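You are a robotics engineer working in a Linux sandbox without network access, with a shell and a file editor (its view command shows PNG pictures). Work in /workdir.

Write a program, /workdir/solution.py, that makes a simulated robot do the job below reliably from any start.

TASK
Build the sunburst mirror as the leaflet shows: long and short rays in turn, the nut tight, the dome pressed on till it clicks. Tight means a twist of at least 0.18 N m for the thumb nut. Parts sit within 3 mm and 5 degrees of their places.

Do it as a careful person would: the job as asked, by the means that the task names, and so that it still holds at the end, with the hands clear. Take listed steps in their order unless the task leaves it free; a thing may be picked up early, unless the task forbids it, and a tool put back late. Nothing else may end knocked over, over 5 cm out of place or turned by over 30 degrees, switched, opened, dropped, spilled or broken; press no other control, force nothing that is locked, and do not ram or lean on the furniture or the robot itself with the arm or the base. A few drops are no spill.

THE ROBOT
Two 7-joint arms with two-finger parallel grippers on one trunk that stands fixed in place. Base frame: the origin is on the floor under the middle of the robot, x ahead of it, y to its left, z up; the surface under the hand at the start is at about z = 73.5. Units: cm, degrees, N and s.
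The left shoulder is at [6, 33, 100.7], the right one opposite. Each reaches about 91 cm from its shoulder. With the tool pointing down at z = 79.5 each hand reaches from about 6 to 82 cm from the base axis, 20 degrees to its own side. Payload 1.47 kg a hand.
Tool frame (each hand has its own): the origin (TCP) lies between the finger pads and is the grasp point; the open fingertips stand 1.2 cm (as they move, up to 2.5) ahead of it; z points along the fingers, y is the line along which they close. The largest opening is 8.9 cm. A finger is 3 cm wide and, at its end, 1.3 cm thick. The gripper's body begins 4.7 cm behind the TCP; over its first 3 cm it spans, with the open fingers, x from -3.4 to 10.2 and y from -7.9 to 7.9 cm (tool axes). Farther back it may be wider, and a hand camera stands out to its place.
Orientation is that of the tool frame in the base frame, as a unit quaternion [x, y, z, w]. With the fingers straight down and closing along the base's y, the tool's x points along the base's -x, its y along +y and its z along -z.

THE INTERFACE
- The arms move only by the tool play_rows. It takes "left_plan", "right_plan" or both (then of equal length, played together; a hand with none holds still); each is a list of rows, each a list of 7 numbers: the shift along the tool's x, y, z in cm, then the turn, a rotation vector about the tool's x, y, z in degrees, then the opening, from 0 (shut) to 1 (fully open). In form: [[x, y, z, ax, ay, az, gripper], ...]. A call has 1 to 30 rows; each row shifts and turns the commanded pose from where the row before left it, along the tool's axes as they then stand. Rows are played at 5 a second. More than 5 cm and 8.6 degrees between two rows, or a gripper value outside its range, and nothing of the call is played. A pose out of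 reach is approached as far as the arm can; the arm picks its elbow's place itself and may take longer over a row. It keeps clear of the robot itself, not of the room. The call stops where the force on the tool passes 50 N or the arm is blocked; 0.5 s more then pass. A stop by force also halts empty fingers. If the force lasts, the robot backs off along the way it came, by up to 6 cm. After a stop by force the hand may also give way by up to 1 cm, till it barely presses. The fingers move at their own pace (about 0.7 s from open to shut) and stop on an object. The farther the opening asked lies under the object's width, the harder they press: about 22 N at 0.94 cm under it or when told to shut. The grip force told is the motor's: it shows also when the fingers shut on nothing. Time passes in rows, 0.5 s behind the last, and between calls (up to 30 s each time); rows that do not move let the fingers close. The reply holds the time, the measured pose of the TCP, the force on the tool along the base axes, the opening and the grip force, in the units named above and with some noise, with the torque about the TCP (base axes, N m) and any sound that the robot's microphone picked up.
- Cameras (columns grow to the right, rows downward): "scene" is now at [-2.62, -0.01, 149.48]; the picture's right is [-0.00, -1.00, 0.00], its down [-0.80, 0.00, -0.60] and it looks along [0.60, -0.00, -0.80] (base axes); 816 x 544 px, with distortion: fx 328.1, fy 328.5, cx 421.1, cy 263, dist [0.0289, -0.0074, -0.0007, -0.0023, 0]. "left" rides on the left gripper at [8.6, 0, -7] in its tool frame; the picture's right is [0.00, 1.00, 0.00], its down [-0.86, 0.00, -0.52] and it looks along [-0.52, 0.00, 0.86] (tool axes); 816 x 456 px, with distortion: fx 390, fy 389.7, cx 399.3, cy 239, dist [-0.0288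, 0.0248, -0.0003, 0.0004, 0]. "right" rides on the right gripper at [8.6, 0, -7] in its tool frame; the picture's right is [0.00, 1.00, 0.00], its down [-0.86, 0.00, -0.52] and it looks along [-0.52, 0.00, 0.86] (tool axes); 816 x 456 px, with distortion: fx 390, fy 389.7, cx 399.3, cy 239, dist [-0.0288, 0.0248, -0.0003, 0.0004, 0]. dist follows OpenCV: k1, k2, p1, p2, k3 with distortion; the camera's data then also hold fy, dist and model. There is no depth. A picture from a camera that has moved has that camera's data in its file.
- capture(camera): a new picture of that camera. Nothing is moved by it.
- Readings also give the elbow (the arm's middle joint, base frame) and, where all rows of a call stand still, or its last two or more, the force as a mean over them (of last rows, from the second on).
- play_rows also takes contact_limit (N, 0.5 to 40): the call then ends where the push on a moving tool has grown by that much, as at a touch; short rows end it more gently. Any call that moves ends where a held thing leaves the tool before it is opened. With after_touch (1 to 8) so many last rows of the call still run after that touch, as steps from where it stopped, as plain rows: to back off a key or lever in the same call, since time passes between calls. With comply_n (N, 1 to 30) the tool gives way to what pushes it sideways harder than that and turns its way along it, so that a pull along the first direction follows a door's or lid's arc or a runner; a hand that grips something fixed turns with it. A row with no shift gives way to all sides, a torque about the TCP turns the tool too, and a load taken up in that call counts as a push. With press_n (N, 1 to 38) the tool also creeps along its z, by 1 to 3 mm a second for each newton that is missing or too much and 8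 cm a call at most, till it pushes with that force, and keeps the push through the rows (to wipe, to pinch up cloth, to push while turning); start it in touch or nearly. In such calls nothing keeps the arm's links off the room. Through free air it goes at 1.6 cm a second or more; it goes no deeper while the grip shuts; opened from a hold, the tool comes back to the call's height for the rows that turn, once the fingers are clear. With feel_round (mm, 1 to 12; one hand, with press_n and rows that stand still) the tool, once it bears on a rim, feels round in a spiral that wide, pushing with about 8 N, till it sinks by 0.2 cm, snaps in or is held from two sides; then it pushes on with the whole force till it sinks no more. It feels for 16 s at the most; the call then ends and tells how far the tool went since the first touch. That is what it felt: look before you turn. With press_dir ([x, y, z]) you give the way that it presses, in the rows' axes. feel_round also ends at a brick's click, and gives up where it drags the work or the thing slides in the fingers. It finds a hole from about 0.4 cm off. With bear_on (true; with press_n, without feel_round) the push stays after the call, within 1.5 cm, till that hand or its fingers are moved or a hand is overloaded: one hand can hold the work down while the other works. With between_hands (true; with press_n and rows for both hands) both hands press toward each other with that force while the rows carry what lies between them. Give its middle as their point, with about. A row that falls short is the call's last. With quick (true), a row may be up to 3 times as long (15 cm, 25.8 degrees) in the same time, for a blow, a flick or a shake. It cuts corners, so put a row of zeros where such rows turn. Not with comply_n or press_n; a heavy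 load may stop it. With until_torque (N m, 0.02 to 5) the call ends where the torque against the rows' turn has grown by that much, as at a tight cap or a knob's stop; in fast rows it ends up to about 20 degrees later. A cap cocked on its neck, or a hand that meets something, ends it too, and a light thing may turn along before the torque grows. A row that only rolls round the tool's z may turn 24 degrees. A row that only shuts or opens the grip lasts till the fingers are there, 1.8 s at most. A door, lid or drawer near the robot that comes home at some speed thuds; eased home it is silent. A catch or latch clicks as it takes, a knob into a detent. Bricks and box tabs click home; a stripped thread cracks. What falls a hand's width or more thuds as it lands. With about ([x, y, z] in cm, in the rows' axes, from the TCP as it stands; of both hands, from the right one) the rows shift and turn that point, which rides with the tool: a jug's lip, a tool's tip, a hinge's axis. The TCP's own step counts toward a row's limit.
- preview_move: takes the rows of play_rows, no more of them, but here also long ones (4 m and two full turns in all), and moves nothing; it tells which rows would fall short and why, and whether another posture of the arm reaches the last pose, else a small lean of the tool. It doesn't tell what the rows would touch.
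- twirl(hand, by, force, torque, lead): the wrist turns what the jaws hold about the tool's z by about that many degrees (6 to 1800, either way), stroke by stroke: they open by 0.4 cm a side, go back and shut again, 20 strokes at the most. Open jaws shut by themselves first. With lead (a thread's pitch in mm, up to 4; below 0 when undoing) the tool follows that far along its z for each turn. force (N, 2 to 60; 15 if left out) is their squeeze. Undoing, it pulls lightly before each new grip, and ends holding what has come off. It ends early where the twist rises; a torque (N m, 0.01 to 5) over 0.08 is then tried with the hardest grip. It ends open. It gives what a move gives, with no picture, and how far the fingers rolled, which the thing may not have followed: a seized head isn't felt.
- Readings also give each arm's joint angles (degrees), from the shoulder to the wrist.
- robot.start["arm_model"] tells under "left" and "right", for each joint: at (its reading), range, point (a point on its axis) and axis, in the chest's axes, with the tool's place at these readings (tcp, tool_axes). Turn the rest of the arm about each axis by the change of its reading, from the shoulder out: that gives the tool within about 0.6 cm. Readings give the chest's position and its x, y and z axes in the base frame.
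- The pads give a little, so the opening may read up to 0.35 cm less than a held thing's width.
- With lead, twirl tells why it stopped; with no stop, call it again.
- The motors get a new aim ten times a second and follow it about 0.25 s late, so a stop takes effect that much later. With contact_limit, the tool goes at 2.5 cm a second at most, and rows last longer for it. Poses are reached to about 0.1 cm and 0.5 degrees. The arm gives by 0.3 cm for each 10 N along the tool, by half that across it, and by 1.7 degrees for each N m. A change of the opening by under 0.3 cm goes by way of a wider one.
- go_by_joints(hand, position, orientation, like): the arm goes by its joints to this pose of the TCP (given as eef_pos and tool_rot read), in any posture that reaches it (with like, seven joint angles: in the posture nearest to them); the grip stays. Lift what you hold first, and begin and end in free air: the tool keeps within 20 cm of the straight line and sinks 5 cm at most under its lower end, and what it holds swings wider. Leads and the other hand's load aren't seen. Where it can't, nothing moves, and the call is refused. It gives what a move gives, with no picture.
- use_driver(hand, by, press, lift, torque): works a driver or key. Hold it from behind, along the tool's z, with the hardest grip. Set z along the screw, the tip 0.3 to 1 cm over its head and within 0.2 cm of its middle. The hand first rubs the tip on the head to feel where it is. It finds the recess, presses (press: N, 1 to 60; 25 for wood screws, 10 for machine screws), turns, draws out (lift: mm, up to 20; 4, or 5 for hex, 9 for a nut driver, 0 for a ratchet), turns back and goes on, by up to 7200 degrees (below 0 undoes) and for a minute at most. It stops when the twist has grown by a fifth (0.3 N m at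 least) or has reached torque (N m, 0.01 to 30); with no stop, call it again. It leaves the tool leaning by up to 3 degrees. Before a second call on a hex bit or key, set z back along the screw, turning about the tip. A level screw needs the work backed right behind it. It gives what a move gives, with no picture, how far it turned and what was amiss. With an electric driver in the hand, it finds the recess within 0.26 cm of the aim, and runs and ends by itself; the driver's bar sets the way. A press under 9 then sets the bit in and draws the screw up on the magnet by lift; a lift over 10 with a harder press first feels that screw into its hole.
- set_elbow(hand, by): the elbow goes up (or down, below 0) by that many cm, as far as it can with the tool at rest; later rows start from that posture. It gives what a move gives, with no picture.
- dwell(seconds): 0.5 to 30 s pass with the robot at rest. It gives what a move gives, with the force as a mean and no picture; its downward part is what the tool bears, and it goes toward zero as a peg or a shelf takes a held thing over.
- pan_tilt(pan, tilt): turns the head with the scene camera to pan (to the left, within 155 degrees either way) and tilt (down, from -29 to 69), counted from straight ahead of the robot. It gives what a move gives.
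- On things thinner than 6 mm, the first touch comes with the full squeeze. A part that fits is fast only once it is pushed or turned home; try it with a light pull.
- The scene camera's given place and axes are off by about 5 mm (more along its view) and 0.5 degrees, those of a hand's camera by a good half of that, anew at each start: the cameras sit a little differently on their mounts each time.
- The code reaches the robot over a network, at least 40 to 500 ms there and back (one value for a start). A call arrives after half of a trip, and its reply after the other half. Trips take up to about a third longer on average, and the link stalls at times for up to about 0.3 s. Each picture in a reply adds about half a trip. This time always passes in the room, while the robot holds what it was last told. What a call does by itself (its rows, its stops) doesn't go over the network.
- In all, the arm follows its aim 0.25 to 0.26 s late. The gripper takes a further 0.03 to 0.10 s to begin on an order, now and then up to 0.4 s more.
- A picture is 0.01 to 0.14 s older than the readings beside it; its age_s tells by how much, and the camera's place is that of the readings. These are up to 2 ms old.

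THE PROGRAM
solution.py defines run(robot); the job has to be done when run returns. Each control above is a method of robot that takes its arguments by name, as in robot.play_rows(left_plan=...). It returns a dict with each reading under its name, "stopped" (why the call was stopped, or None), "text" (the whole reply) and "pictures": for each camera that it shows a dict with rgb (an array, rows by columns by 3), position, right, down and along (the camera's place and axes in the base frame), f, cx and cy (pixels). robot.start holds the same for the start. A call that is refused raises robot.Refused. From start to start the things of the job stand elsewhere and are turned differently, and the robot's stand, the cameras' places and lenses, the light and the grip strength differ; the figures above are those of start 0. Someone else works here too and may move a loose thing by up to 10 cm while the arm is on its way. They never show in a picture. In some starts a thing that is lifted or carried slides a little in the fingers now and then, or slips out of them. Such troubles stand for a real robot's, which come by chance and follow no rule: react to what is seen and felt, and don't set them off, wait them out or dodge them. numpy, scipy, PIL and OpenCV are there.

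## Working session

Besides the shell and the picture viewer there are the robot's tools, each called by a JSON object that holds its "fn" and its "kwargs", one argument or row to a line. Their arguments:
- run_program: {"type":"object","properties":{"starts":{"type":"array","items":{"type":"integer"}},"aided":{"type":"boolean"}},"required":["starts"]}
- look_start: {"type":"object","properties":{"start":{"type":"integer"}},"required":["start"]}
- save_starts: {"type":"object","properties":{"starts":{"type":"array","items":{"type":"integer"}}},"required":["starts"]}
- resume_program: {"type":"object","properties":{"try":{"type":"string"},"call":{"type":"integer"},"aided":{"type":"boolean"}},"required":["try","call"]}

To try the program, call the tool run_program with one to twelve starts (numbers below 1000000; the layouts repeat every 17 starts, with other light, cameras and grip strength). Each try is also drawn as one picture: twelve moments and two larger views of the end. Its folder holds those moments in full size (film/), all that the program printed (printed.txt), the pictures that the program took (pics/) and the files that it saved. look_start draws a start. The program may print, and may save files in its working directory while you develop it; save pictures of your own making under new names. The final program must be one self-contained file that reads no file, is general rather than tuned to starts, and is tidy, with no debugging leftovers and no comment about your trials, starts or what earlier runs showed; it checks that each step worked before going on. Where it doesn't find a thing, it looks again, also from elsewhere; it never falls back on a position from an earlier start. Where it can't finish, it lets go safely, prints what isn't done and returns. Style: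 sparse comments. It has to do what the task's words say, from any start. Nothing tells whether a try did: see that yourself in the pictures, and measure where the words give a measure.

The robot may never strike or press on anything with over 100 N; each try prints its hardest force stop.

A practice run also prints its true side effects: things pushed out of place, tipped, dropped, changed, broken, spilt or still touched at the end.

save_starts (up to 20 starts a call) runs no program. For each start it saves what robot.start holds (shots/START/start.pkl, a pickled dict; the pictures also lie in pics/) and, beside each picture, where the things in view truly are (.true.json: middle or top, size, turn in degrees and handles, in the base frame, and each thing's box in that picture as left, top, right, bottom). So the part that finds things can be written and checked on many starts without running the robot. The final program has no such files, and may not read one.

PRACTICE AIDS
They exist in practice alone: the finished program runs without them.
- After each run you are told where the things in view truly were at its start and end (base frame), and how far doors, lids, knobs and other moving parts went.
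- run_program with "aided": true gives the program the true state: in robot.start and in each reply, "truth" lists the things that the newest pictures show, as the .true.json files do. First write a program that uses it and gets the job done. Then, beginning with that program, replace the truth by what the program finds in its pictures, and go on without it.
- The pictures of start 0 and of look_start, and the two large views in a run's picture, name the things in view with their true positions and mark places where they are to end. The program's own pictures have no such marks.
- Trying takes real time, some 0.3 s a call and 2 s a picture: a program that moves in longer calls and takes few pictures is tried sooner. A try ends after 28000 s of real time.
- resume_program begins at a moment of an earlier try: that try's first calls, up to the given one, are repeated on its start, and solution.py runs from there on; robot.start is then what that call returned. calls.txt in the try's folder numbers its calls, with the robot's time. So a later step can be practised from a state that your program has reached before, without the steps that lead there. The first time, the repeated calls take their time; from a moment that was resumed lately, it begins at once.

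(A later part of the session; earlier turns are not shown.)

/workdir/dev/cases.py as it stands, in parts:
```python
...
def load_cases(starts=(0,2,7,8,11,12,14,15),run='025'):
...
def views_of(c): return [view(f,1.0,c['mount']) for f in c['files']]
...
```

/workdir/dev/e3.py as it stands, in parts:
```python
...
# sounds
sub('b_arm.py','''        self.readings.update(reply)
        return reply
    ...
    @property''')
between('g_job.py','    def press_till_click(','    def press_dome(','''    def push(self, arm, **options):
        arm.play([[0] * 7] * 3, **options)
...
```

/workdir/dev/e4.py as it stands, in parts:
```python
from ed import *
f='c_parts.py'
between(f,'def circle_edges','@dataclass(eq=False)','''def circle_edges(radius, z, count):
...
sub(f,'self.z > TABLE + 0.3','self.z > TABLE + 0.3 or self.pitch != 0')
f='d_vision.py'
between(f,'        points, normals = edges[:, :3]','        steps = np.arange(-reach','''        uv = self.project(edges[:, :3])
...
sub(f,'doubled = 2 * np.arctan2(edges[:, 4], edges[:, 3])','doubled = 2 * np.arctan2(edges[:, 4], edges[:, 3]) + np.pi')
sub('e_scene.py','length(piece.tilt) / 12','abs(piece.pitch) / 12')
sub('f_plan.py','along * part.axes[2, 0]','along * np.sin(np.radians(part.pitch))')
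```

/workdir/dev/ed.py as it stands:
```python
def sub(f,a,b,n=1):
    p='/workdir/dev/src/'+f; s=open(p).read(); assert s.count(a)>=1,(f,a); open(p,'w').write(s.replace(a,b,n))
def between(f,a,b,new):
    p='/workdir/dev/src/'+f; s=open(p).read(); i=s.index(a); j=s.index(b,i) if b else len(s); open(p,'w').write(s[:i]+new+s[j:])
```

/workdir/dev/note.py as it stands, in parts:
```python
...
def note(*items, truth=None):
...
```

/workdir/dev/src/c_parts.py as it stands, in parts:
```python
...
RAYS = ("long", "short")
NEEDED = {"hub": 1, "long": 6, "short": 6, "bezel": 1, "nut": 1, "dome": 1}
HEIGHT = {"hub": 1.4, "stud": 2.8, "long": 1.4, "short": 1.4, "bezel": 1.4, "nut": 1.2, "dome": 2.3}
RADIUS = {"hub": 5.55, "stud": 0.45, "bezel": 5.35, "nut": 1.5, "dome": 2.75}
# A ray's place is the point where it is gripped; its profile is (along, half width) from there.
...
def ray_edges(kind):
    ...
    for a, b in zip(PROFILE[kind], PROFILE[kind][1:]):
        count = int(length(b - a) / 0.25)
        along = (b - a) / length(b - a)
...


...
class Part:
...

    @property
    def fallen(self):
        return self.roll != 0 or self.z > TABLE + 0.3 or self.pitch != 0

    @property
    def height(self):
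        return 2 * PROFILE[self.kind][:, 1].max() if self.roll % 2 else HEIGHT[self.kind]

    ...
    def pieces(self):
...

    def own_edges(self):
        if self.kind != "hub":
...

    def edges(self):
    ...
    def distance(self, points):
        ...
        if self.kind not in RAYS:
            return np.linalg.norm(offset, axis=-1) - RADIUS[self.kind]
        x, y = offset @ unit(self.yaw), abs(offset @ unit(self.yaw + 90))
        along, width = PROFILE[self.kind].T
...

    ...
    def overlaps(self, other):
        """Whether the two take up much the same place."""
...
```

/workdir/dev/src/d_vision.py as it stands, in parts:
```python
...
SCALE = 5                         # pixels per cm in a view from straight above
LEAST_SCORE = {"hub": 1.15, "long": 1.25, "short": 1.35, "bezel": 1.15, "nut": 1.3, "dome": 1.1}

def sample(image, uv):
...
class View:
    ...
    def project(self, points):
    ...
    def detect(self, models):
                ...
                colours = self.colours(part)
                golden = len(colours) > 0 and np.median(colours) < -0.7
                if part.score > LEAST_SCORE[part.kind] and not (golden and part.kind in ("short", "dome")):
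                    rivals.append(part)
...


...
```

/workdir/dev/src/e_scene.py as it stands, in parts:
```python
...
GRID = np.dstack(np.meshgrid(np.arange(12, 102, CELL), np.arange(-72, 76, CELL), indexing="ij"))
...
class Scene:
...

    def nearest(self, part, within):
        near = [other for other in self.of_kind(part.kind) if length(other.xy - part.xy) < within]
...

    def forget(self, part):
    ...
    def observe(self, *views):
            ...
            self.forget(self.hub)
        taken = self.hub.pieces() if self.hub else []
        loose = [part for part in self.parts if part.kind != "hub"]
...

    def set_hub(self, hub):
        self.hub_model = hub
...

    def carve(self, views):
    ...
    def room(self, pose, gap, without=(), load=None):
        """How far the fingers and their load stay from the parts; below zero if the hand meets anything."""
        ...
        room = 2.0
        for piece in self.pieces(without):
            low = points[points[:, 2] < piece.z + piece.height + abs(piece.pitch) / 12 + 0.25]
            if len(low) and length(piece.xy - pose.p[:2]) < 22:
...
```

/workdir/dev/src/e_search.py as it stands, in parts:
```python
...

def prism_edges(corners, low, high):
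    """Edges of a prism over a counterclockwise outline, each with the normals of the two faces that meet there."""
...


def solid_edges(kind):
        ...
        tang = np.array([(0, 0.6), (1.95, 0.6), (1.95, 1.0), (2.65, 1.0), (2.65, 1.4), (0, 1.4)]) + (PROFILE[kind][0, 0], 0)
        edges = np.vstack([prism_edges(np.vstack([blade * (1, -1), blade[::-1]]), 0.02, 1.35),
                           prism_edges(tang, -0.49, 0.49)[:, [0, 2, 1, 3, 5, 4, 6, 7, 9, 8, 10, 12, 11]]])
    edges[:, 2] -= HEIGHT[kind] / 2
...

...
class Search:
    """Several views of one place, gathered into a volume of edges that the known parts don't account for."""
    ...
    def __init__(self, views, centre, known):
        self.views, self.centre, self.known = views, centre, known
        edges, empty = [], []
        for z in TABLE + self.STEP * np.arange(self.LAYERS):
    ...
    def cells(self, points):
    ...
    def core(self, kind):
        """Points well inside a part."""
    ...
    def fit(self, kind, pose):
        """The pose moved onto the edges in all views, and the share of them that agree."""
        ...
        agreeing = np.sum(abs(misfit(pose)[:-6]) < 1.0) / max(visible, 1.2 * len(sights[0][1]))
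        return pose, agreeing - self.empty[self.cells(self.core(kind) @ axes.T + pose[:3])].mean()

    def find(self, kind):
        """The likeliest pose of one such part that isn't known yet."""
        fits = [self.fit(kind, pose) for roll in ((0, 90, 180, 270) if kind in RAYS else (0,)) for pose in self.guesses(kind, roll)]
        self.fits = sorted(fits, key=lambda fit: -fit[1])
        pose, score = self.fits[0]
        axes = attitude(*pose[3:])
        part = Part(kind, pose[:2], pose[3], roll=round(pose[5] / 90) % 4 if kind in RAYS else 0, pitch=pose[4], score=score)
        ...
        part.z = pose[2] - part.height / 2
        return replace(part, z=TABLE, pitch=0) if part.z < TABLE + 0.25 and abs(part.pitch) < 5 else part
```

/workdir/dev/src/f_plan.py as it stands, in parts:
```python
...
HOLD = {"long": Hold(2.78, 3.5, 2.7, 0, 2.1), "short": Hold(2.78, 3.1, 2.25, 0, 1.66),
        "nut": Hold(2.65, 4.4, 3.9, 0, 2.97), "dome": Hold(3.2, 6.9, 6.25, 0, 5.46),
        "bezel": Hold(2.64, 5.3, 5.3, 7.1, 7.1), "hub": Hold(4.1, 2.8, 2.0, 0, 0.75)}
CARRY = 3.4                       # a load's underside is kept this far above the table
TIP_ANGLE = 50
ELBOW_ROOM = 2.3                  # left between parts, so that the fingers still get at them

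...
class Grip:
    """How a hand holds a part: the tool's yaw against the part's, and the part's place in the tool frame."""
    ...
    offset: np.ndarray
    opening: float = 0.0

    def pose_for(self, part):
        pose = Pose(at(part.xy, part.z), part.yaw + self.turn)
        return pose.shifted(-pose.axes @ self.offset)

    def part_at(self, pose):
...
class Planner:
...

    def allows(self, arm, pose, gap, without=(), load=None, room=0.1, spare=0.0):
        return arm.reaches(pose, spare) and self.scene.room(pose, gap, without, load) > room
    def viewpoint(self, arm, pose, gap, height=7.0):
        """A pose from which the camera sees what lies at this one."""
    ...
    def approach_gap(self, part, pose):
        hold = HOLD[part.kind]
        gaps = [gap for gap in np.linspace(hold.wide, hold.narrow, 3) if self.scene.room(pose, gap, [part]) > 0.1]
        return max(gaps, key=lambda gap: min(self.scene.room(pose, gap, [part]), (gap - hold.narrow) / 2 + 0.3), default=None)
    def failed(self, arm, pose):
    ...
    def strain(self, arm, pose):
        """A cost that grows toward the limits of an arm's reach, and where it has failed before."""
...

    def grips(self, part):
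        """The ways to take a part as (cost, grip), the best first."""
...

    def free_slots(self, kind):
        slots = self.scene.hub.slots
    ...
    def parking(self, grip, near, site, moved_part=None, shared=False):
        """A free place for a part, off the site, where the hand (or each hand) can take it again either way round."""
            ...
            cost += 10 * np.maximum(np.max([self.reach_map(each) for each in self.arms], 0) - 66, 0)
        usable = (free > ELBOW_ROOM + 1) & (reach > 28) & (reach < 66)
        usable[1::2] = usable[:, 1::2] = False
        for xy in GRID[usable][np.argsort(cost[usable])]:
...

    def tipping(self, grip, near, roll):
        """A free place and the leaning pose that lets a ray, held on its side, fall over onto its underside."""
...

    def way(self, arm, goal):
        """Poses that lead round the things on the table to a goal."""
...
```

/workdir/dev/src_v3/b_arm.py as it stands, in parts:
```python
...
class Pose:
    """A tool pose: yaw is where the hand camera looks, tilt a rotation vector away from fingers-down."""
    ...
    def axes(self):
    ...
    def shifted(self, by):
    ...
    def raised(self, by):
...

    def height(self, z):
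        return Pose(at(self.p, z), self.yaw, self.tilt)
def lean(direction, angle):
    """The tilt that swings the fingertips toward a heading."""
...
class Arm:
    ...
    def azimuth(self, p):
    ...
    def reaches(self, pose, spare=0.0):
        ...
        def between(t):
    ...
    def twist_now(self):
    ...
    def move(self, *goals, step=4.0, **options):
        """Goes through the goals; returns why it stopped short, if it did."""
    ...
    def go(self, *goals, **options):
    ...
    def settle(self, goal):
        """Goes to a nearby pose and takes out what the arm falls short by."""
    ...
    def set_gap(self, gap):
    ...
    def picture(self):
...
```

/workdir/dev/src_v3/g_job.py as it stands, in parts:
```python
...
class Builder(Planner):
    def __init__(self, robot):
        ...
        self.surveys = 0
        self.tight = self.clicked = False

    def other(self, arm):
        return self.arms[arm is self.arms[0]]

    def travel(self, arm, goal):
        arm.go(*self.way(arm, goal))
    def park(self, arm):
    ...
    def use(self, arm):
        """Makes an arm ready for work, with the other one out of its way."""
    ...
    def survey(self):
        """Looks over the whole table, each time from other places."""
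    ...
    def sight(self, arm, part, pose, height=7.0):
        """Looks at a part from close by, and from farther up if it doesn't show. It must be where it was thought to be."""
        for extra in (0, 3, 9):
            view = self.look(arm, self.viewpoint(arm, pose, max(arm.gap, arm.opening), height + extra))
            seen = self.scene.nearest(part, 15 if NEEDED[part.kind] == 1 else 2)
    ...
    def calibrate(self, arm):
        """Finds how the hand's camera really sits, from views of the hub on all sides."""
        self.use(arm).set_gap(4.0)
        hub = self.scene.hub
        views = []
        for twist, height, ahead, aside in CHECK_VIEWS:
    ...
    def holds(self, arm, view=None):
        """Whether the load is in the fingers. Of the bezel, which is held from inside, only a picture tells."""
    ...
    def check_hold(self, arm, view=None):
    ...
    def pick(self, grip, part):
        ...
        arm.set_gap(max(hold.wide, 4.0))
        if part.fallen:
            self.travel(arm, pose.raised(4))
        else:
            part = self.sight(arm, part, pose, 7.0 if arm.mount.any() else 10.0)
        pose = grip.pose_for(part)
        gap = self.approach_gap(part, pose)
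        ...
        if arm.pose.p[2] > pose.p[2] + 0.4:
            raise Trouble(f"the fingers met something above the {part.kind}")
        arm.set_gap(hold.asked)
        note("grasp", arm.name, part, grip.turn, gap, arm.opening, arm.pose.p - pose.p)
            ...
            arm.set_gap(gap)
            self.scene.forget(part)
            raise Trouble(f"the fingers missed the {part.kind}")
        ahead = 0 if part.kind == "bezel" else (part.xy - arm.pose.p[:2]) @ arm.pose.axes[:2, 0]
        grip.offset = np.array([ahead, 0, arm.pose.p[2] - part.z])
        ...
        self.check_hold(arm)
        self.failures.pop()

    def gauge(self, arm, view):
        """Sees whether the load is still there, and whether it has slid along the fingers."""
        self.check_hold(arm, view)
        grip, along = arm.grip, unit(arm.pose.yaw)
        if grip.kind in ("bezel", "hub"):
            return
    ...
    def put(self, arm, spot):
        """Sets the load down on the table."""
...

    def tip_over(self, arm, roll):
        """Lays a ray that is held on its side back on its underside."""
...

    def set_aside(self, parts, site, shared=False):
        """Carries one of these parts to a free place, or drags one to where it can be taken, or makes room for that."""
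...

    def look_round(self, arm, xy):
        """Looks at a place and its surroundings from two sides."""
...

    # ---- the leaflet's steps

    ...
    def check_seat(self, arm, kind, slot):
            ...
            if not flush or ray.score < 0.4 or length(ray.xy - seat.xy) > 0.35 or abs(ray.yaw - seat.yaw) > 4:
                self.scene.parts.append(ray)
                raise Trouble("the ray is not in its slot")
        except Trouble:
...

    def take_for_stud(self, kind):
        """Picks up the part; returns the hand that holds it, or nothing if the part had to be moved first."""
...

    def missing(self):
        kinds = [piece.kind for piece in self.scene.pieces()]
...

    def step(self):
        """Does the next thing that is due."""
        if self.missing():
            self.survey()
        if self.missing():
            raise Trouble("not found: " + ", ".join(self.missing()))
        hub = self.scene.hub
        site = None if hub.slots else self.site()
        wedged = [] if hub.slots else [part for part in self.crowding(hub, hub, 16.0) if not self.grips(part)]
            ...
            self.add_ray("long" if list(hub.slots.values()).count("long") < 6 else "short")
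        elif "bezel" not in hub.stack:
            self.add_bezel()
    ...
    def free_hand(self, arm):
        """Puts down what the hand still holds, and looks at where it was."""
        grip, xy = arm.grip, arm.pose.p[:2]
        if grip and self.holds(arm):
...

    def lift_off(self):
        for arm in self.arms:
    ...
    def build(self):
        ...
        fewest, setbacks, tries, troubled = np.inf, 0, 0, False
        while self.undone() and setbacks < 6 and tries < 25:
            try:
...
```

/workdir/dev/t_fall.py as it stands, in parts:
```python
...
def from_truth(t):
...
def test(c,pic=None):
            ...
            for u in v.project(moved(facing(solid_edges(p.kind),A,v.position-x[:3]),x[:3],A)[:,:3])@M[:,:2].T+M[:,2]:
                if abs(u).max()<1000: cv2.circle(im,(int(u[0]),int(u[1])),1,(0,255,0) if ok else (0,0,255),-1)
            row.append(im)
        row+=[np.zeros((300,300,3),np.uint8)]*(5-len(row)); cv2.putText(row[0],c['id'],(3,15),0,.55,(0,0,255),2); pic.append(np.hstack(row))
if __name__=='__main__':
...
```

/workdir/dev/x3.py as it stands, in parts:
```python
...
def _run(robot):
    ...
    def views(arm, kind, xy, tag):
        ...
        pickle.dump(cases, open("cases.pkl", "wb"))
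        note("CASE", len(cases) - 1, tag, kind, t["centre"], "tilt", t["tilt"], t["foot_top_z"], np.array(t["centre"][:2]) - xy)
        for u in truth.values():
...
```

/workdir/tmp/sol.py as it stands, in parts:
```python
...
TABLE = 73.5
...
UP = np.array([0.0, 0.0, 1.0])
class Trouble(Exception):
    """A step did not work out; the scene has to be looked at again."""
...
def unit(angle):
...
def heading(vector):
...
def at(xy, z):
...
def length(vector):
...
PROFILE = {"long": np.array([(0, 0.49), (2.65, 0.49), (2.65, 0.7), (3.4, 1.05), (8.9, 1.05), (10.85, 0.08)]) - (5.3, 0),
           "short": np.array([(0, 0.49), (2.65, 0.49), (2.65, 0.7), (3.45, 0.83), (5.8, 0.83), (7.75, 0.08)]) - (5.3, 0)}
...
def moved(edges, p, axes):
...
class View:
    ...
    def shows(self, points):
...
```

```bash
cd /workdir/dev; cat > e5.py <<'E'
from ed import *
f='c_parts.py'
sub(f,'"bezel": 1.4, "nut": 1.2, "dome": 2.3}','"bezel": 1.4, "rim": 1.4, "tray": 0.4, "nut": 1.2, "dome": 2.3}')
sub(f,'"bezel": 5.35, "nut": 1.5','"bezel": 5.35, "rim": 5.35, "tray": 5.35, "nut": 1.5')
sub(f,'''    def own_edges(self):''','''    def solids(self):
        return [replace(self, kind="rim"), replace(self, kind="tray")] if self.kind == "bezel" else [self]

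    def own_edges(self):''')
sub(f,'''            return np.linalg.norm(offset, axis=-1) - RADIUS[self.kind]
''','''            beyond = np.linalg.norm(offset, axis=-1) - RADIUS[self.kind]
            return np.maximum(beyond, -0.8 - beyond) if self.kind == "rim" else beyond
''')
sub(f,'self.z > TABLE + 0.3 or self.pitch != 0','self.propped')
sub(f,'''    @property
    def fallen(self):''','''    @property
    def propped(self):
        return self.z > TABLE + 0.3 or self.pitch != 0

    @property
    def fallen(self):''')
f='e_search.py'
sub(f,'def prism_edges(corners, low, high):','def prism_edges(corners, low, high, spacing):')
sub(f,'count = int(length(b - a) / 0.25)','count = int(length(b - a) / spacing)')
sub(f,'0.02, 1.35),','0.02, 1.35, 0.28),')
sub(f,'-0.49, 0.49)[','-0.49, 0.49, 0.14)[')
sub(f,'''        self.fits = sorted(fits, key=lambda fit: -fit[1])
        pose, score = self.fits[0]
''','''        self.fits = sorted(fits, key=lambda fit: -fit[1])
        pose, score = max(fits, key=lambda fit: fit[1])
''')
sub(f,'if part.z < TABLE + 0.25 and abs(part.pitch) < 5 else part','if part.z < TABLE + 0.3 and abs(part.pitch) < (5 if kind in RAYS else 12) else part')
sub(f,'''        self.views, self.centre, self.known = views, centre, known
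''','''        self.views, self.centre = views, centre
''')
f='e_scene.py'
sub(f,'''    def nearest(self''','''    def solids(self, without=()):
        return [solid for piece in self.pieces(without) for solid in piece.solids()]

    def missing(self):
        kinds = [piece.kind for piece in self.pieces()]
        return [kind for kind, count in NEEDED.items() for _ in range(count - kinds.count(kind))]

    def nearest(self''')
between(f,'        taken = self.hub.pieces()','    def set_hub','''        fallen = [part for part in self.parts if part.fallen]
        taken = fallen + (self.hub.pieces() if self.hub else [])
        loose = [part for part in self.parts if part.kind != "hub" and not part.fallen]
        found = []
        for part in sorted((p for view in views if view.arm for p in view.detect(models) + view.track(loose)), key=lambda p: -p.score):
            if not any(part.overlaps(other) for other in found + taken):
                found.append(part)
        self.parts = found + [part for part in self.parts if part.kind == "hub" or not (
            any(part.overlaps(other) for other in found) or any(view.misses(part) for view in views))]
        self.carve(views)

    def examine(self, views, centre):
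        """Observes, and searches these views of one place for all that is missing or new, in whatever way it lies."""
        before = self.parts
        self.observe(*views)
        if len(views) < 3 or not views[0].arm.mount.any():
            return
        new = [part for part in self.parts if part.kind != "hub" and not any(
            old.kind == part.kind and length(old.xy - part.xy) < 1 for old in before)]
        self.parts = [part for part in self.parts if part not in new]
        for kind in [kind for kind in self.missing() if kind != "hub"][:3]:
            part = Search(views, centre, self.solids()).find(kind)
            note("search", part, "roll", part.roll, "pitch", float(part.pitch), truth=part)
            if part.score > 0.35:
                self.parts.append(replace(part, score=part.score + 1))
        self.parts += [part for part in new if not any(part.overlaps(other) for other in self.parts)]
        self.carve(views)

    def small_things(self):
        """Where low things lie that aren't known as parts."""
        things, count = ndimage.label(self.height > 0)
        return [GRID[things == i].mean(0) for i in range(1, count + 1) if np.sum(things == i) > 12 and self.height[things == i].max() < 7]

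''')
sub(f,'        for piece in self.pieces(without):\n            low','        for piece in self.solids(without):\n            low')
f='f_plan.py'
sub(f,'TIP_ANGLE = 50\n','')
sub(f,'''    opening: float = 0.0

    def pose_for(self, part):
        pose = Pose(at(part.xy, part.z), part.yaw + self.turn)
        return pose.shifted(-pose.axes @ self.offset)
''','''    fallen: bool = False
    opening: float = 0.0

    def pose_for(self, part):
        pose = Pose(at(part.xy, part.z), part.yaw + self.turn)
        return pose.shifted(-pose.axes @ self.offset)

    def leaning(self, part, middle, direction):
        """The pose that holds the part's middle at a point, with the fingers leaning halfway toward a heading."""
        pose = Pose(middle, part.yaw + self.turn, lean(direction, 45))
        return pose.shifted(-pose.axes @ (self.offset - part.height / 2 * UP))
''')
sub(f,'''    def allows(self''','''    def other(self, arm):
        return self.arms[arm is self.arms[0]]

    def allows(self''')
sub('g_job.py','''    def other(self, arm):
        return self.arms[arm is self.arms[0]]

''','')
sub(f,'np.linspace(hold.wide, hold.narrow, 3) if','np.linspace(hold.wide, hold.narrow - 0.4 * (part.fallen and part.kind == "nut"), 3) if')
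between(f,'    def grips(self, part):','    def free_slots','''    def grips(self, part, alongs=None):
        """The ways to take a part as (cost, grip), the best first."""
        options = []
        turns = (0, 180) if part.kind in RAYS else range(0, 360, 15)
        lifts = (0, 0.3, 0.6) if part.propped else (0,)
        alongs = alongs or (FALLEN_ALONGS.get(part.kind, (0,)) if part.fallen else (0,))
        for arm, turn, along, lift in itertools.product(self.arms, turns, alongs, lifts):
            ahead = along * unit(turn)[0] if part.kind in RAYS else along
            depth = HOLD[part.kind].depth + max(lift + ahead * unit(turn)[0] * np.sin(np.radians(part.pitch)), TABLE - part.z)
            grip = Grip(arm, part.kind, turn, np.array([ahead, 0, depth]), part.fallen)
            pose = grip.pose_for(part)
            gap = arm.reaches(pose) and self.failed(arm, pose) < 3 and self.approach_gap(part, pose)
            if gap and self.viewpoint(arm, pose, gap):
                options.append((self.strain(arm, pose) + lift + abs(along) / 4 - min(self.scene.room(pose, gap, [part]), 1), grip))
        return sorted(options, key=lambda option: option[0])

''')
sub(f,'CARRY = 3.4 ','FALLEN_ALONGS = {"long": (0.5, -0.5, -1.5, 1.5, 2.5, 3.5), "short": (-0.7, 0.1, -1.8, 0.9), "nut": (0, 1, -1)}\nCARRY = 3.4 ')
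sub(f,'(reach > 28) & (reach < 66)\n','(reach > 28) & (reach < 66) & (np.linalg.norm(GRID - near, axis=-1) > 3 * bool(moved_part))\n')
between(f,'    def tipping(','    def way(','''    def handover(self, grip, ray):
        """How to pass a ray to the other hand so that it comes a quarter turn nearer to upright: that hand's grip and both poses."""
        giver, taker, options = grip.arm, self.other(grip.arm), []
        along = grip.offset[0] * unit(grip.turn)[0] - 3.5
        sides = {1: (1,), 2: (1, -1), 3: (-1,)}[ray.roll]
        for x, y, slant, side, turn in itertools.product((38, 44, 50, 56), range(-15, 16, 6), (-25, 0, 25), sides, (0, 180)):
            direction, middle = slant - 90 * giver.side, np.array([x, y, TABLE + 6.5])
            held = replace(ray, yaw=direction - 90 * side)
            taking = Grip(taker, ray.kind, turn, np.array([along * unit(turn)[0], 0, HOLD[ray.kind].depth]), True)
            give = grip.leaning(held, middle, direction)
            take = taking.leaning(replace(held, roll=ray.roll - side), middle, direction + 180)
            if all(self.allows(arm, pose.backed(back), 3.6, spare=3) for arm, pose in ((giver, give), (taker, take)) for back in (0, 6)):
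                cost = self.strain(giver, give) + self.strain(taker, take) + abs(slant) / 50 + abs(x - 46) / 20 + abs(y) / 20
                options.append((cost - min(length(middle[:2] - self.scene.hub_model.xy), 16) / 8, taking, give, take))
        return min(options, key=lambda option: option[0])[1:] if options else None

''')
sub('b_arm.py','''    def height(self, z):''','''    def backed(self, by):
        return self.shifted(-by * self.axes[:, 2])

    def height(self, z):''')
f='g_job.py'
sub(f,'self.tight = self.clicked = False','self.rays_checked = self.tight = self.clicked = False')
sub(f,'''        for extra in (0, 3, 9):
''','''        if part.fallen:
            self.travel(arm, pose.raised(5))
            return part
        for extra in (0, 3, 9):
''')
sub(f,'''        if part.fallen:
            self.travel(arm, pose.raised(4))
        else:
            part = self.sight(arm, part, pose, 7.0 if arm.mount.any() else 10.0)
''','''        part = self.sight(arm, part, pose, 7.0 if arm.mount.any() else 10.0)
''')
sub(f,'''            raise Trouble(f"the fingers met something above the {part.kind}")
        arm.set_gap(hold.asked)''','''            self.scene.forget(part)
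            raise Trouble(f"the fingers met something above the {part.kind}")
        arm.set_gap(hold.asked)''')
sub(f,'if grip.kind in ("bezel", "hub"):','if grip.kind in ("bezel", "hub") or grip.fallen:')
sub(f,'''        self.failures.pop()
        if spot.kind == "hub":''','''        self.failures.pop()
        if grip.fallen:
            return self.look_round(arm, spot.xy)
        if spot.kind == "hub":''')
between(f,'    def tip_over(','    def set_aside','''    def roll_over(self, ray):
        """Turns a ray that lies on its side or its back by a quarter, from hand to hand."""
        for arm in self.arms:
            if not arm.mount.any():
                return self.calibrate(arm)
        grip = next((grip for _, grip in self.grips(ray, (1.4 if ray.roll % 2 else 0.8,)) if self.handover(grip, ray)), None)
        if grip is None:
            return self.set_aside([ray], self.scene.hub_model.xy, shared=True)
        self.pick(grip, ray)
        plan = self.handover(grip, ray)
        if plan is None:
            raise Trouble("no room to pass the ray over")
        taking, give, take = plan
        giver, taker = grip.arm, taking.arm
        self.failures.append((giver.name, give))
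        self.travel(giver, give)
        giver.settle(give)
        self.check_hold(giver)
        taker.set_gap(3.6)
        try:
            self.travel(taker, take.backed(6))
            taker.settle(take.backed(3))
            taker.go(taker.aim.backed(-3), step=0.3, contact_limit=4)
            taker.set_gap(0)
            note("handover", giver.name, giver.pose.p - give.p, taker.pose.p - take.p, giver.opening, taker.opening, self.readings[taker.name + "_ft_force"], giver.joints, taker.joints)
            if not 1.2 < taker.opening < 2.5:
                raise Trouble("the other hand missed the ray")
            taking.opening = taker.opening
            giver.grip, taker.grip, self.current = None, taking, taker
        finally:
            empty = self.other(self.current)
            empty.set_gap(3.6)
            empty.move(empty.aim.backed(6), step=1.0)
            self.park(empty)
        self.failures.pop()
        self.put_away(taker)

    def put_away(self, arm):
        grip, place = arm.grip, (arm.pose.p[:2], self.scene.hub_model.xy)
        spot = (grip.fallen and self.parking(grip, *place, shared=True)) or self.parking(grip, *place)
        if spot is None:
            raise Trouble(f"no place for the {grip.kind}")
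        self.put(arm, spot)

''')
between(f,'    def look_round(','    # ---- the leaflet','''    def views_round(self, arm, xy, twists):
        arm.set_gap(1.0)
        for twist in twists[::-1] if arm.twist_now() > 0 else twists:
            yaw = arm.azimuth(xy) + 180 + twist
            spots = (Pose(at(xy + 1.5 * unit(yaw) - back * unit(arm.azimuth(xy)), TABLE + 17), yaw) for back in (0, 5, 10))
            spot = next((spot for spot in spots if self.allows(arm, spot, arm.gap)), None)
            if spot:
                self.travel(arm, spot)
                yield arm.picture()

    def look_round(self, arm, xy):
        """Looks at a place and its surroundings from all sides."""
        views = list(self.views_round(arm, xy, (-120, -60, 0, 60, 120)))
        self.scene.examine(views, xy)

    def seek(self):
        """Looks for what is missing: all over the table, then closely at the hub and at every small thing."""
        self.survey()
        hub = self.scene.hub
        for xy in [hub.xy] + sorted(self.scene.small_things(), key=lambda xy: length(xy - hub.xy))[:5] if hub else ():
            if not self.scene.missing():
                break
            arm = self.use(min(self.arms, key=lambda arm: length(xy - arm.shoulder[:2])))
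            if not arm.mount.any():
                self.calibrate(arm)
            self.look_round(arm, xy)
        if self.scene.missing():
            raise Trouble("not found: " + ", ".join(self.scene.missing()))

''')
sub(f,'''                self.scene.parts.append(ray)
''','')
sub(f,'''    def take_for_stud''','''    def check_rays(self):
        """Looks over all twelve slots once more before the bezel covers them."""
        arm, hub = self.use(self.current), self.scene.hub
        views = list(self.views_round(arm, hub.xy, (-90, 0, 90)))
        for slot, kind in list(hub.slots.items()):
            seat = hub.seat(kind, slot)
            fits = [view.fit(seat) for view in views if view.shows(seat.edges()[:, :3]).mean() > 0.6]
            note("audit", slot, np.array([[ray.score, length(ray.xy - seat.xy)] for ray in fits]))
            if fits and not any(ray.score > 0.35 and length(ray.xy - seat.xy) < 0.5 for ray in fits):
                del hub.slots[slot]
        self.rays_checked = len(hub.slots) == 12
        if not self.rays_checked:
            raise Trouble("a ray is out of its slot")

    def take_for_stud''')
between(f,'    def missing(self):','        hub = self.scene.hub\n        site','''    def step(self):
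        """Does the next thing that is due."""
        fallen = max((part for part in self.scene.parts if part.fallen), key=lambda part: part.z, default=None)
        if fallen:
            return self.set_aside([fallen], self.scene.hub_model.xy, True) if fallen.propped else self.roll_over(fallen)
        if self.scene.missing():
            return self.seek()
''')
sub(f,'''        elif "bezel" not in hub.stack:''','''        elif not self.rays_checked:
            self.check_rays()
        elif "bezel" not in hub.stack:''')
between(f,'        grip, xy = arm.grip, arm.pose.p[:2]','    def lift_off','''        if arm.grip and self.holds(arm):
            return self.put_away(arm)
        arm.grip, xy = None, arm.pose.p[:2]
        arm.move(arm.aim.height(max(arm.aim.p[2], TABLE + 9)))
        self.look_round(arm, xy)

''')
sub(f,'setbacks < 6','setbacks < 8')
E
python3 e5.py; sed -i 's/\[q for p in known_of(c) if p.kind==.hub. for q in p.pieces()\]/[q for p in known_of(c) if p.kind=="hub" for q in p.pieces()]/; s/S=Search(V,c\[.xy.\],known)/S=Search(V,c["xy"],[q for p in known for q in p.solids()])/' t_fall.py
python3 t_fall.py 2.4 14.9 15.9 2.14 12.19 12.7 11.17
```

```text
OK  2.4 short t180 off8 v5 | s0.52 o0.43 r0.48 d0.1 dz0.0 z1.2 roll2 pitch-2 14s
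OK  14.9 short t90 off1 v5 | s0.48 o0.27 r0.40 d0.1 dz0.0 z0.0 roll1 pitch0 9s
OK  15.9 short t90 off1 v5 | s0.53 o0.28 r0.45 d0.1 dz0.0 z0.0 roll1 pitch0 10s
OK  2.14 long t3 off2 v5 | s0.53 o0.38 r0.46 d0.1 dz0.0 z1.2 roll0 pitch3 10s
OK  12.19 long t180 off9 v5 | s0.53 o0.37 r0.46 d0.1 dz0.0 z0.0 roll2 pitch0 10s
BAD 12.7 short t90 off6 v5 | s0.50 o0.47 r0.47 d11.4 dz-0.4 z0.8 roll0 pitch8 8s
OK  11.17 short t0 off8 v5 | s0.54 o0.23 r0.49 d0.1 dz0.0 z0.0 roll0 pitch0 8s
```

```bash
cd /workdir/dev; cat > e6.py <<'E'
from ed import *
f='e_search.py'
sub(f,'''        return pose, agreeing - self.empty[self.cells(self.core(kind) @ axes.T + pose[:3])].mean()
''','''        core = self.core(kind) @ axes.T + pose[:3]
        blue = np.concatenate([sample(view.blue, view.project(core))[view.shows(core)] for view in self.views] + [[0]])
        return pose, agreeing - self.empty[self.cells(core - 0.4 * UP)].mean() - 0.5 * np.mean(blue < GOLD) * (kind in SILVER)
''')
f='d_vision.py'
sub(f,'np.median(colours) < -0.7','np.median(colours) < GOLD')
sub(f,'part.kind in ("short", "dome")','part.kind in SILVER')
sub(f,'LEAST_SCORE = ','GOLD = -0.7                       # what is less blue than this is golden\nSILVER = ("short", "dome")\nLEAST_SCORE = ')
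E
python3 e6.py; export OMP_NUM_THREADS=1 OPENBLAS_NUM_THREADS=1; (python3 t_fall.py all 0 > ../tmp/f0.txt 2>&1 &) ; python3 t_fall.py all 1 > ../tmp/f1.txt 2>&1; sleep 10; cat ../tmp/f0.txt ../tmp/f1.txt | grep -c OK; cat ../tmp/f0.txt ../tmp/f1.txt | grep -v OK;  cat ../tmp/f0.txt ../tmp/f1.txt | grep OK | sort -t'|' -k2 | head -12; cat ../tmp/f0.txt ../tmp/f1.txt | grep OK | awk '{s=substr($8,2); o=substr($9,2); r=substr($10,2); if (s-r<0.05 || s-o<0.1) print}'
```

```text
94
BAD 2.20 long t180 off27 v5 | s0.23 o-0.05 r0.22 d46.3 dz0.5 z0.5 roll0 pitch11 10s
BAD 8.9 long t40 off1 v5 | s0.30 o0.00 r0.28 d0.1 dz-0.6 z1.7 roll1 pitch14 11s
BAD 15.7 short t90 off3 v5 | s0.48 o0.25 r0.43 d0.1 dz0.0 z0.0 roll0 pitch0 12s
BAD 8.3 short t47 off7 v5 | s0.46 o0.21 r0.23 d0.2 dz-0.5 z1.5 roll3 pitch-13 10s
BAD 8.7 short t22 off3 v5 | s0.44 o-0.22 r-0.22 d0.0 dz0.6 z2.2 roll2 pitch14 11s
OK  12.18 dome t180 off8 v5 | s0.24 o-1.00 r-1.00 d0.3 dz0.0 z0.0 roll0 pitch0 4s
OK  15.15 dome t22 off7 v5 | s0.35 o-1.00 r-1.00 d0.4 dz-0.8 z1.2 roll0 pitch10 5s
OK  11.18 bezel t17 off1 v5 | s0.38 o-1.00 r-1.00 d0.1 dz0.2 z2.5 roll0 pitch17 4s
OK  14.6 nut t180 off0 v5 | s0.43 o-0.69 r-1.00 d0.1 dz0.0 z0.0 roll0 pitch0 4s
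OK  7.8 short t0 off5 v5 | s0.45 o0.20 r0.28 d0.1 dz0.1 z1.3 roll0 pitch1 11s
OK  12.7 short t90 off6 v5 | s0.47 o-0.08 r0.38 d0.1 dz0.1 z1.3 roll1 pitch2 11s
OK  14.9 short t90 off1 v5 | s0.48 o0.27 r0.40 d0.1 dz0.0 z0.0 roll1 pitch0 11s
OK  0.8 short t90 off7 v5 | s0.49 o0.03 r0.42 d0.1 dz0.0 z0.0 roll3 pitch0 11s
OK  11.20 long t20 off5 v5 | s0.50 o-0.01 r-0.01 d0.0 dz0.0 z3.9 roll0 pitch-5 10s
OK  11.17 short t0 off8 v5 | s0.50 o0.23 r0.48 d0.1 dz0.0 z0.0 roll0 pitch0 10s
OK  15.2 short t90 off3 v5 | s0.51 o0.27 r0.46 d0.0 dz0.0 z0.0 roll1 pitch0 11s
OK  7.12 long t114 off6 v5 | s0.51 o0.32 r0.34 d0.0 dz0.1 z1.5 roll3 pitch-22 12s
OK  0.0 long t90 off6 v5 | s0.62 o0.41 r0.60 d0.1 dz0.0 z0.0 roll1 pitch0 12s
OK  2.4 short t180 off8 v5 | s0.52 o0.13 r0.48 d0.1 dz0.0 z1.2 roll2 pitch-2 11s
OK  11.12 long t180 off0 v5 | s0.58 o0.41 r0.57 d0.1 dz0.0 z0.0 roll2 pitch0 11s
OK  11.17 short t0 off8 v5 | s0.50 o0.23 r0.48 d0.1 dz0.0 z0.0 roll0 pitch0 10s
OK  11.7 long t170 off3 v5 | s0.63 o0.21 r0.60 d0.0 dz0.1 z0.6 roll2 pitch-9 11s
OK  15.2 short t90 off3 v5 | s0.51 o0.27 r0.46 d0.0 dz0.0 z0.0 roll1 pitch0 11s
```

```bash
cd /workdir/dev; sed -i 's/size=300); im=cv2.warpAffine(v.picture\[.rgb.\]\[:,:,::-1\].copy(),M,(300,300)/r=6,size=360); im=cv2.warpAffine(v.picture["rgb"][:,:,::-1].copy(),M,(360,360)/; s/np.zeros((300,300,3)/np.zeros((360,360,3)/; s/,1,(0,255,0) if ok/,0,(0,255,0) if ok/' t_fall.py; python3 t_fall.py 15.7 0.0 11.12 8.7
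```

```text
BAD 15.7 short t90 off3 v5 | s0.48 o0.25 r0.43 d0.1 dz0.0 z0.0 roll0 pitch0 11s
OK  0.0 long t90 off6 v5 | s0.62 o0.41 r0.60 d0.1 dz0.0 z0.0 roll1 pitch0 10s
OK  11.12 long t180 off0 v5 | s0.58 o0.41 r0.57 d0.1 dz0.0 z0.0 roll2 pitch0 10s
BAD 8.7 short t22 off3 v5 | s0.44 o-0.22 r-0.22 d0.0 dz0.6 z2.2 roll2 pitch14 10s
```

View /workdir/tmp/a.png

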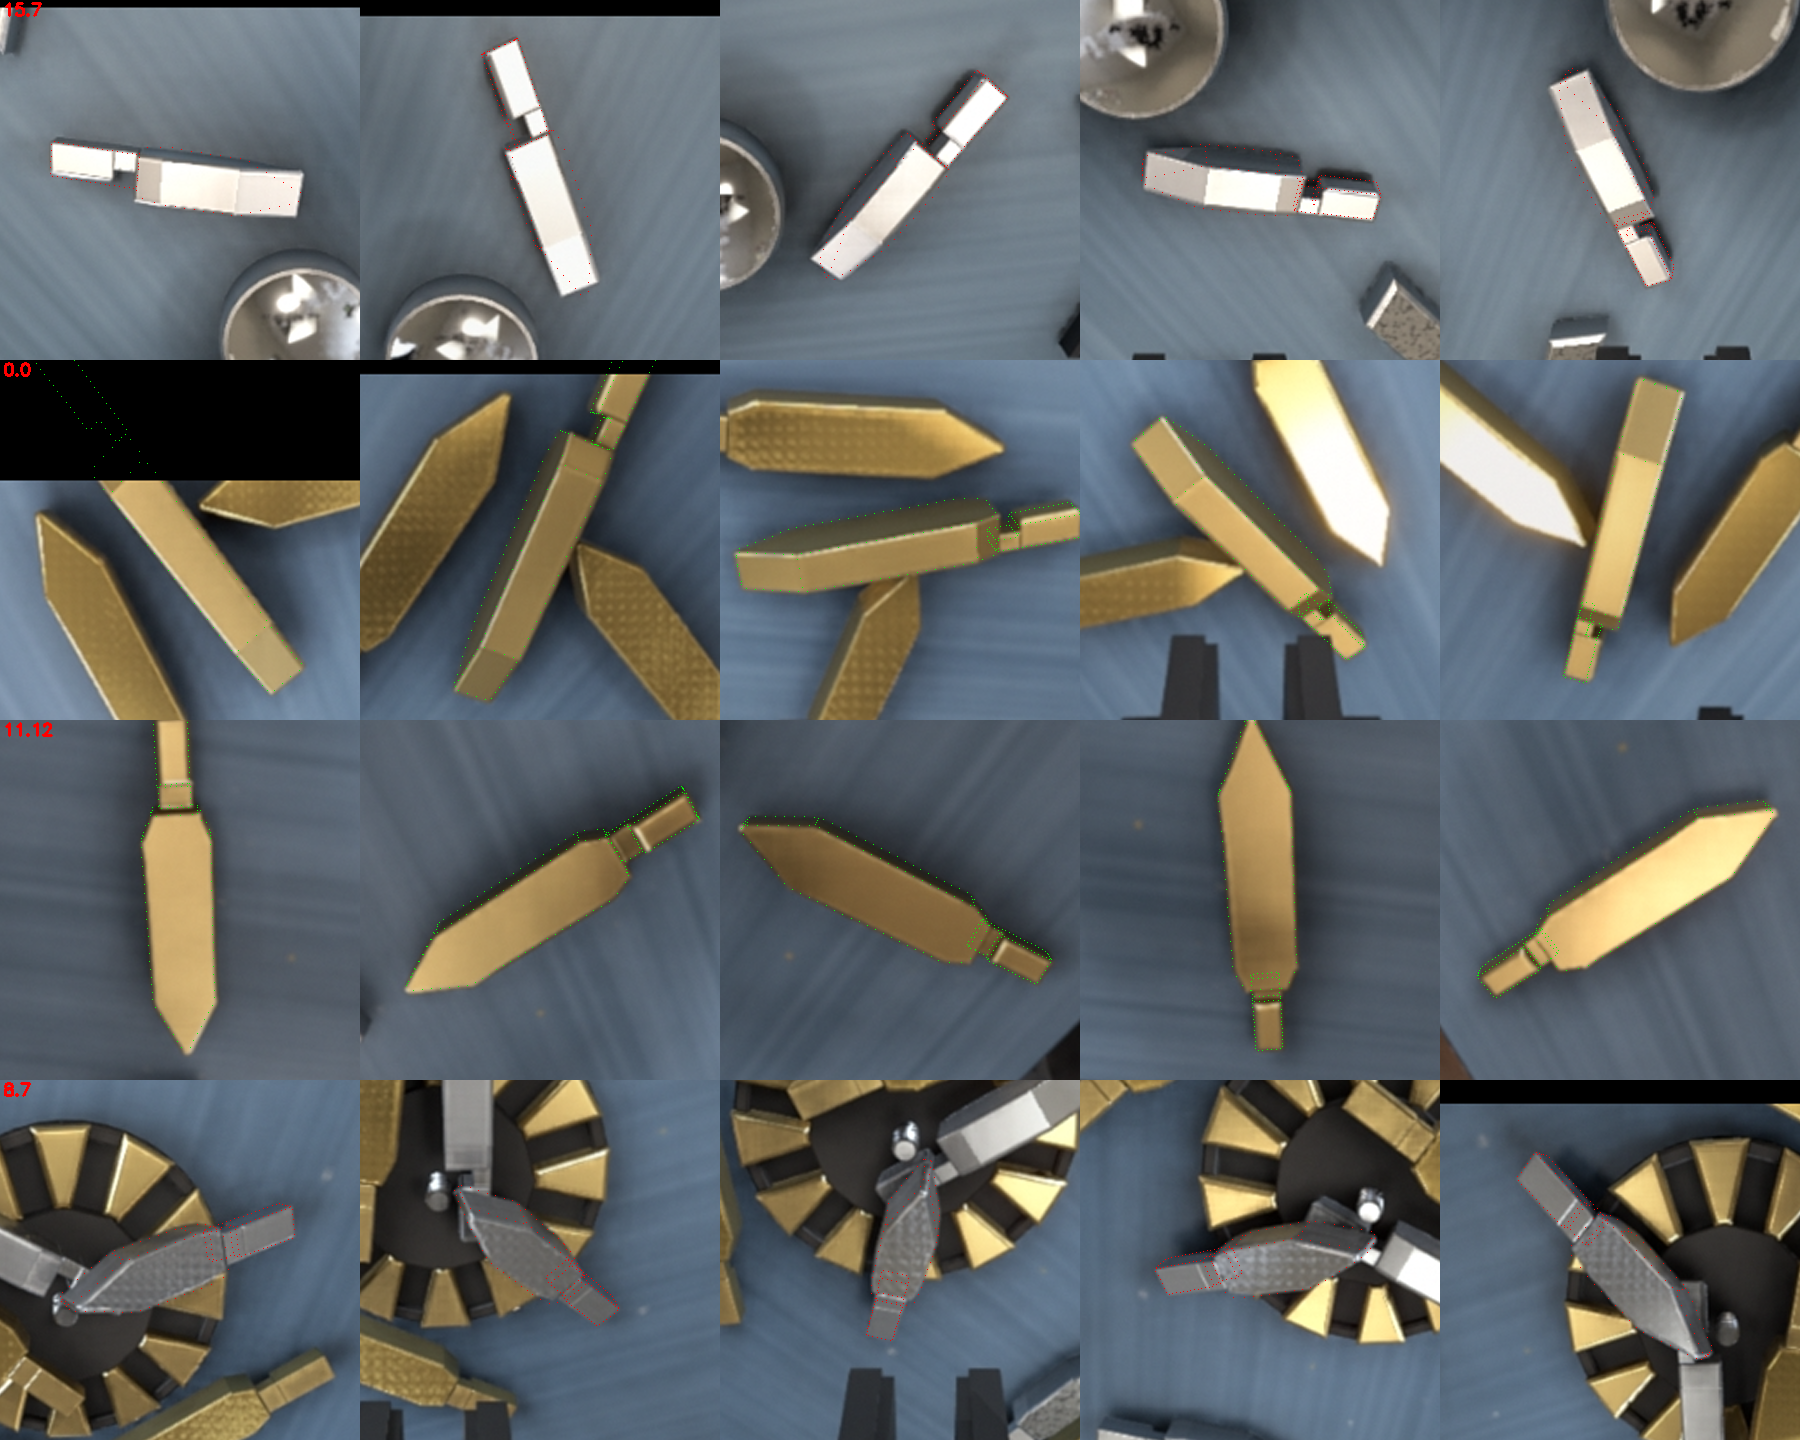

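```bash
cd /workdir/dev; cat > t_roll.py <<'E'
from t_fall import *
import sol
C=[c for c in load_cases() if c['kind'] in RAYS and c['mine']['tilt'] in (0,90,180) and c['mine']['foot_top_z'][0]<73.55 and c['id']!='2.20']
def solid(kind,tw,nw,top,n0):
    blade=PROFILE[kind][2:]; x0=PROFILE[kind][0,0]
    box=lambda a,b,w:np.array([(a,-w),(b,-w),(b,w),(a,w)])+(x0,0)
    e=np.vstack([prism_edges(np.vstack([blade*(1,-1),blade[::-1]]),0.02,top,0.28),prism_edges(box(0,1.95,tw),0.62,1.38,0.14)]+([prism_edges(box(1.95,2.65,nw),1.0,1.38,0.14)] if n0 else []))
    e[:,2]-=0.7; return e
def score(V,E,pose,reach,tol):
    A=attitude(*pose[3:]); n=g=0
    for v in V:
        e=moved(facing(E,A,v.position-pose[:3])[:,:7],pose[:3],A); m=v.measure(e,reach); n+=v.shows(e[:,:3]).sum(); g+=np.sum(abs(v.misfit(e,m))<tol)
    return g/n
def fit(V,E,pose):
    start=pose.copy(); free=[0,1,2,3]
    for reach in (5,3,2):
        A=attitude(*pose[3:]); S=[]
        for v in V:
            e=facing(E,A,v.position-pose[:3])[:,:7]; S.append((v,e,v.measure(moved(e,pose[:3],A),reach)))
        def mis(x):
            A=attitude(x[3],0,start[5]); return np.concatenate([v.misfit(moved(e,x[:3],A),m) for v,e,m in S]+[(x-start[:4])*(.05,.05,20,.05)])
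        pose=np.r_[least_squares(mis,pose[:4],loss='cauchy',f_scale=.7,max_nfev=8).x,0,start[5]]
    return pose
variants={'cur':lambda k:solid_edges(k),'A':lambda k:solid(k,.45,.42,1.35,1),'B':lambda k:solid(k,.45,.42,1.35,0)}
res={}
for c in C[int(sys.argv[1])::2]:
    V=views_of(c); T=from_truth(c['mine'])
    for name,mk in variants.items():
        E=mk(c['kind']); P=[fit(V,E,np.array([*T.xy,TABLE+replace(T,roll=r).height/2,T.yaw,0,90*r])) for r in range(4)]
        for reach,tol in ((3,1.0),(2,1.0),(1.5,1.0),(1.5,0.7)):
            s=np.array([score(V,E,p,reach,tol) for p in P]); o=np.argsort(-s); good=o[0]==T.roll or (T.roll==1 and o[0]==3)
            res.setdefault((name,reach,tol),[]).append(((s[o[0]]-s[o[1]])*(1 if good else -1),c['id'],T.roll,s.max()))
for k,r in res.items():
    r.sort(); print(k,len(r),'med %.2f'%np.median([x[0] for x in r]),'top %.2f'%min(x[3] for x in r),[(round(float(a),2),b,c) for a,b,c,_ in r[:4]])
E
export OMP_NUM_THREADS=1 OPENBLAS_NUM_THREADS=1; (python3 t_roll.py 0 > ../tmp/f0.txt 2>&1 &) ; python3 t_roll.py 1 > ../tmp/f1.txt 2>&1; sleep 10; cat ../tmp/f0.txt ../tmp/f1.txt
```

```text
('cur', 3, 1.0) 44 med 0.17 top 0.49 [(0.02, '0.0', 1), (0.07, '15.6', 2), (0.08, '12.3', 2), (0.08, '15.24', 2)]
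('cur', 2, 1.0) 44 med 0.17 top 0.51 [(0.04, '0.0', 1), (0.06, '15.24', 2), (0.08, '15.6', 2), (0.08, '12.3', 2)]
('cur', 1.5, 1.0) 44 med 0.18 top 0.54 [(0.06, '0.0', 1), (0.06, '15.24', 2), (0.09, '15.10', 2), (0.09, '15.6', 2)]
('cur', 1.5, 0.7) 44 med 0.16 top 0.41 [(0.04, '15.10', 2), (0.07, '15.2', 1), (0.07, '12.3', 2), (0.07, '7.3', 1)]
('A', 3, 1.0) 44 med 0.12 top 0.48 [(-0.01, '15.10', 2), (0.02, '12.3', 2), (0.06, '15.6', 2), (0.06, '0.0', 1)]
('A', 2, 1.0) 44 med 0.13 top 0.49 [(-0.02, '15.10', 2), (0.01, '12.3', 2), (0.05, '15.6', 2), (0.06, '7.7', 0)]
('A', 1.5, 1.0) 44 med 0.13 top 0.53 [(-0.03, '15.10', 2), (0.01, '12.3', 2), (0.05, '15.6', 2), (0.06, '7.7', 0)]
('A', 1.5, 0.7) 44 med 0.12 top 0.39 [(-0.03, '15.10', 2), (0.01, '12.3', 2), (0.03, '7.15', 2), (0.03, '15.6', 2)]
('B', 3, 1.0) 44 med 0.13 top 0.45 [(0.02, '15.10', 2), (0.04, '12.3', 2), (0.06, '15.6', 2), (0.07, '15.24', 2)]
('B', 2, 1.0) 44 med 0.13 top 0.49 [(0.01, '15.10', 2), (0.04, '12.3', 2), (0.05, '15.6', 2), (0.07, '7.7', 0)]
('B', 1.5, 1.0) 44 med 0.13 top 0.53 [(0.03, '15.10', 2), (0.04, '7.7', 0), (0.04, '12.3', 2), (0.06, '15.6', 2)]
('B', 1.5, 0.7) 44 med 0.12 top 0.42 [(0.01, '15.10', 2), (0.02, '15.6', 2), (0.02, '12.3', 2), (0.03, '7.15', 2)]
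('cur', 3, 1.0) 43 med 0.15 top 0.48 [(0.03, '11.12', 2), (0.05, '11.16', 2), (0.05, '11.8', 2), (0.06, '7.5', 2)]
('cur', 2, 1.0) 43 med 0.16 top 0.50 [(0.06, '7.0', 1), (0.06, '0.8', 1), (0.07, '11.12', 2), (0.07, '7.5', 2)]
('cur', 1.5, 1.0) 43 med 0.16 top 0.51 [(0.04, '7.0', 1), (0.05, '11.12', 2), (0.06, '11.16', 2), (0.06, '0.8', 1)]
('cur', 1.5, 0.7) 43 med 0.15 top 0.38 [(0.02, '11.12', 2), (0.02, '11.16', 2), (0.03, '14.11', 1), (0.04, '0.8', 1)]
('A', 3, 1.0) 43 med 0.12 top 0.43 [(0.04, '14.11', 1), (0.05, '15.7', 1), (0.05, '15.9', 1), (0.05, '0.8', 1)]
('A', 2, 1.0) 43 med 0.13 top 0.45 [(0.04, '15.12', 0), (0.04, '14.11', 1), (0.05, '15.9', 1), (0.05, '7.17', 0)]
('A', 1.5, 1.0) 43 med 0.13 top 0.46 [(0.04, '15.9', 1), (0.04, '0.8', 1), (0.05, '14.11', 1), (0.05, '7.17', 0)]
('A', 1.5, 0.7) 43 med 0.10 top 0.34 [(0.02, '15.9', 1), (0.03, '14.11', 1), (0.04, '15.20', 2), (0.05, '7.0', 1)]
('B', 3, 1.0) 43 med 0.13 top 0.45 [(0.04, '15.9', 1), (0.04, '15.12', 0), (0.05, '11.3', 0), (0.05, '7.17', 0)]
('B', 2, 1.0) 43 med 0.12 top 0.45 [(0.02, '15.12', 0), (0.03, '15.9', 1), (0.04, '7.17', 0), (0.04, '11.3', 0)]
('B', 1.5, 1.0) 43 med 0.13 top 0.48 [(0.03, '11.3', 0), (0.03, '15.9', 1), (0.03, '15.1', 0), (0.03, '15.12', 0)]
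('B', 1.5, 0.7) 43 med 0.10 top 0.37 [(0.02, '15.7', 1), (0.02, '15.1', 0), (0.02, '12.17', 0), (0.02, '11.21', 0)]
```

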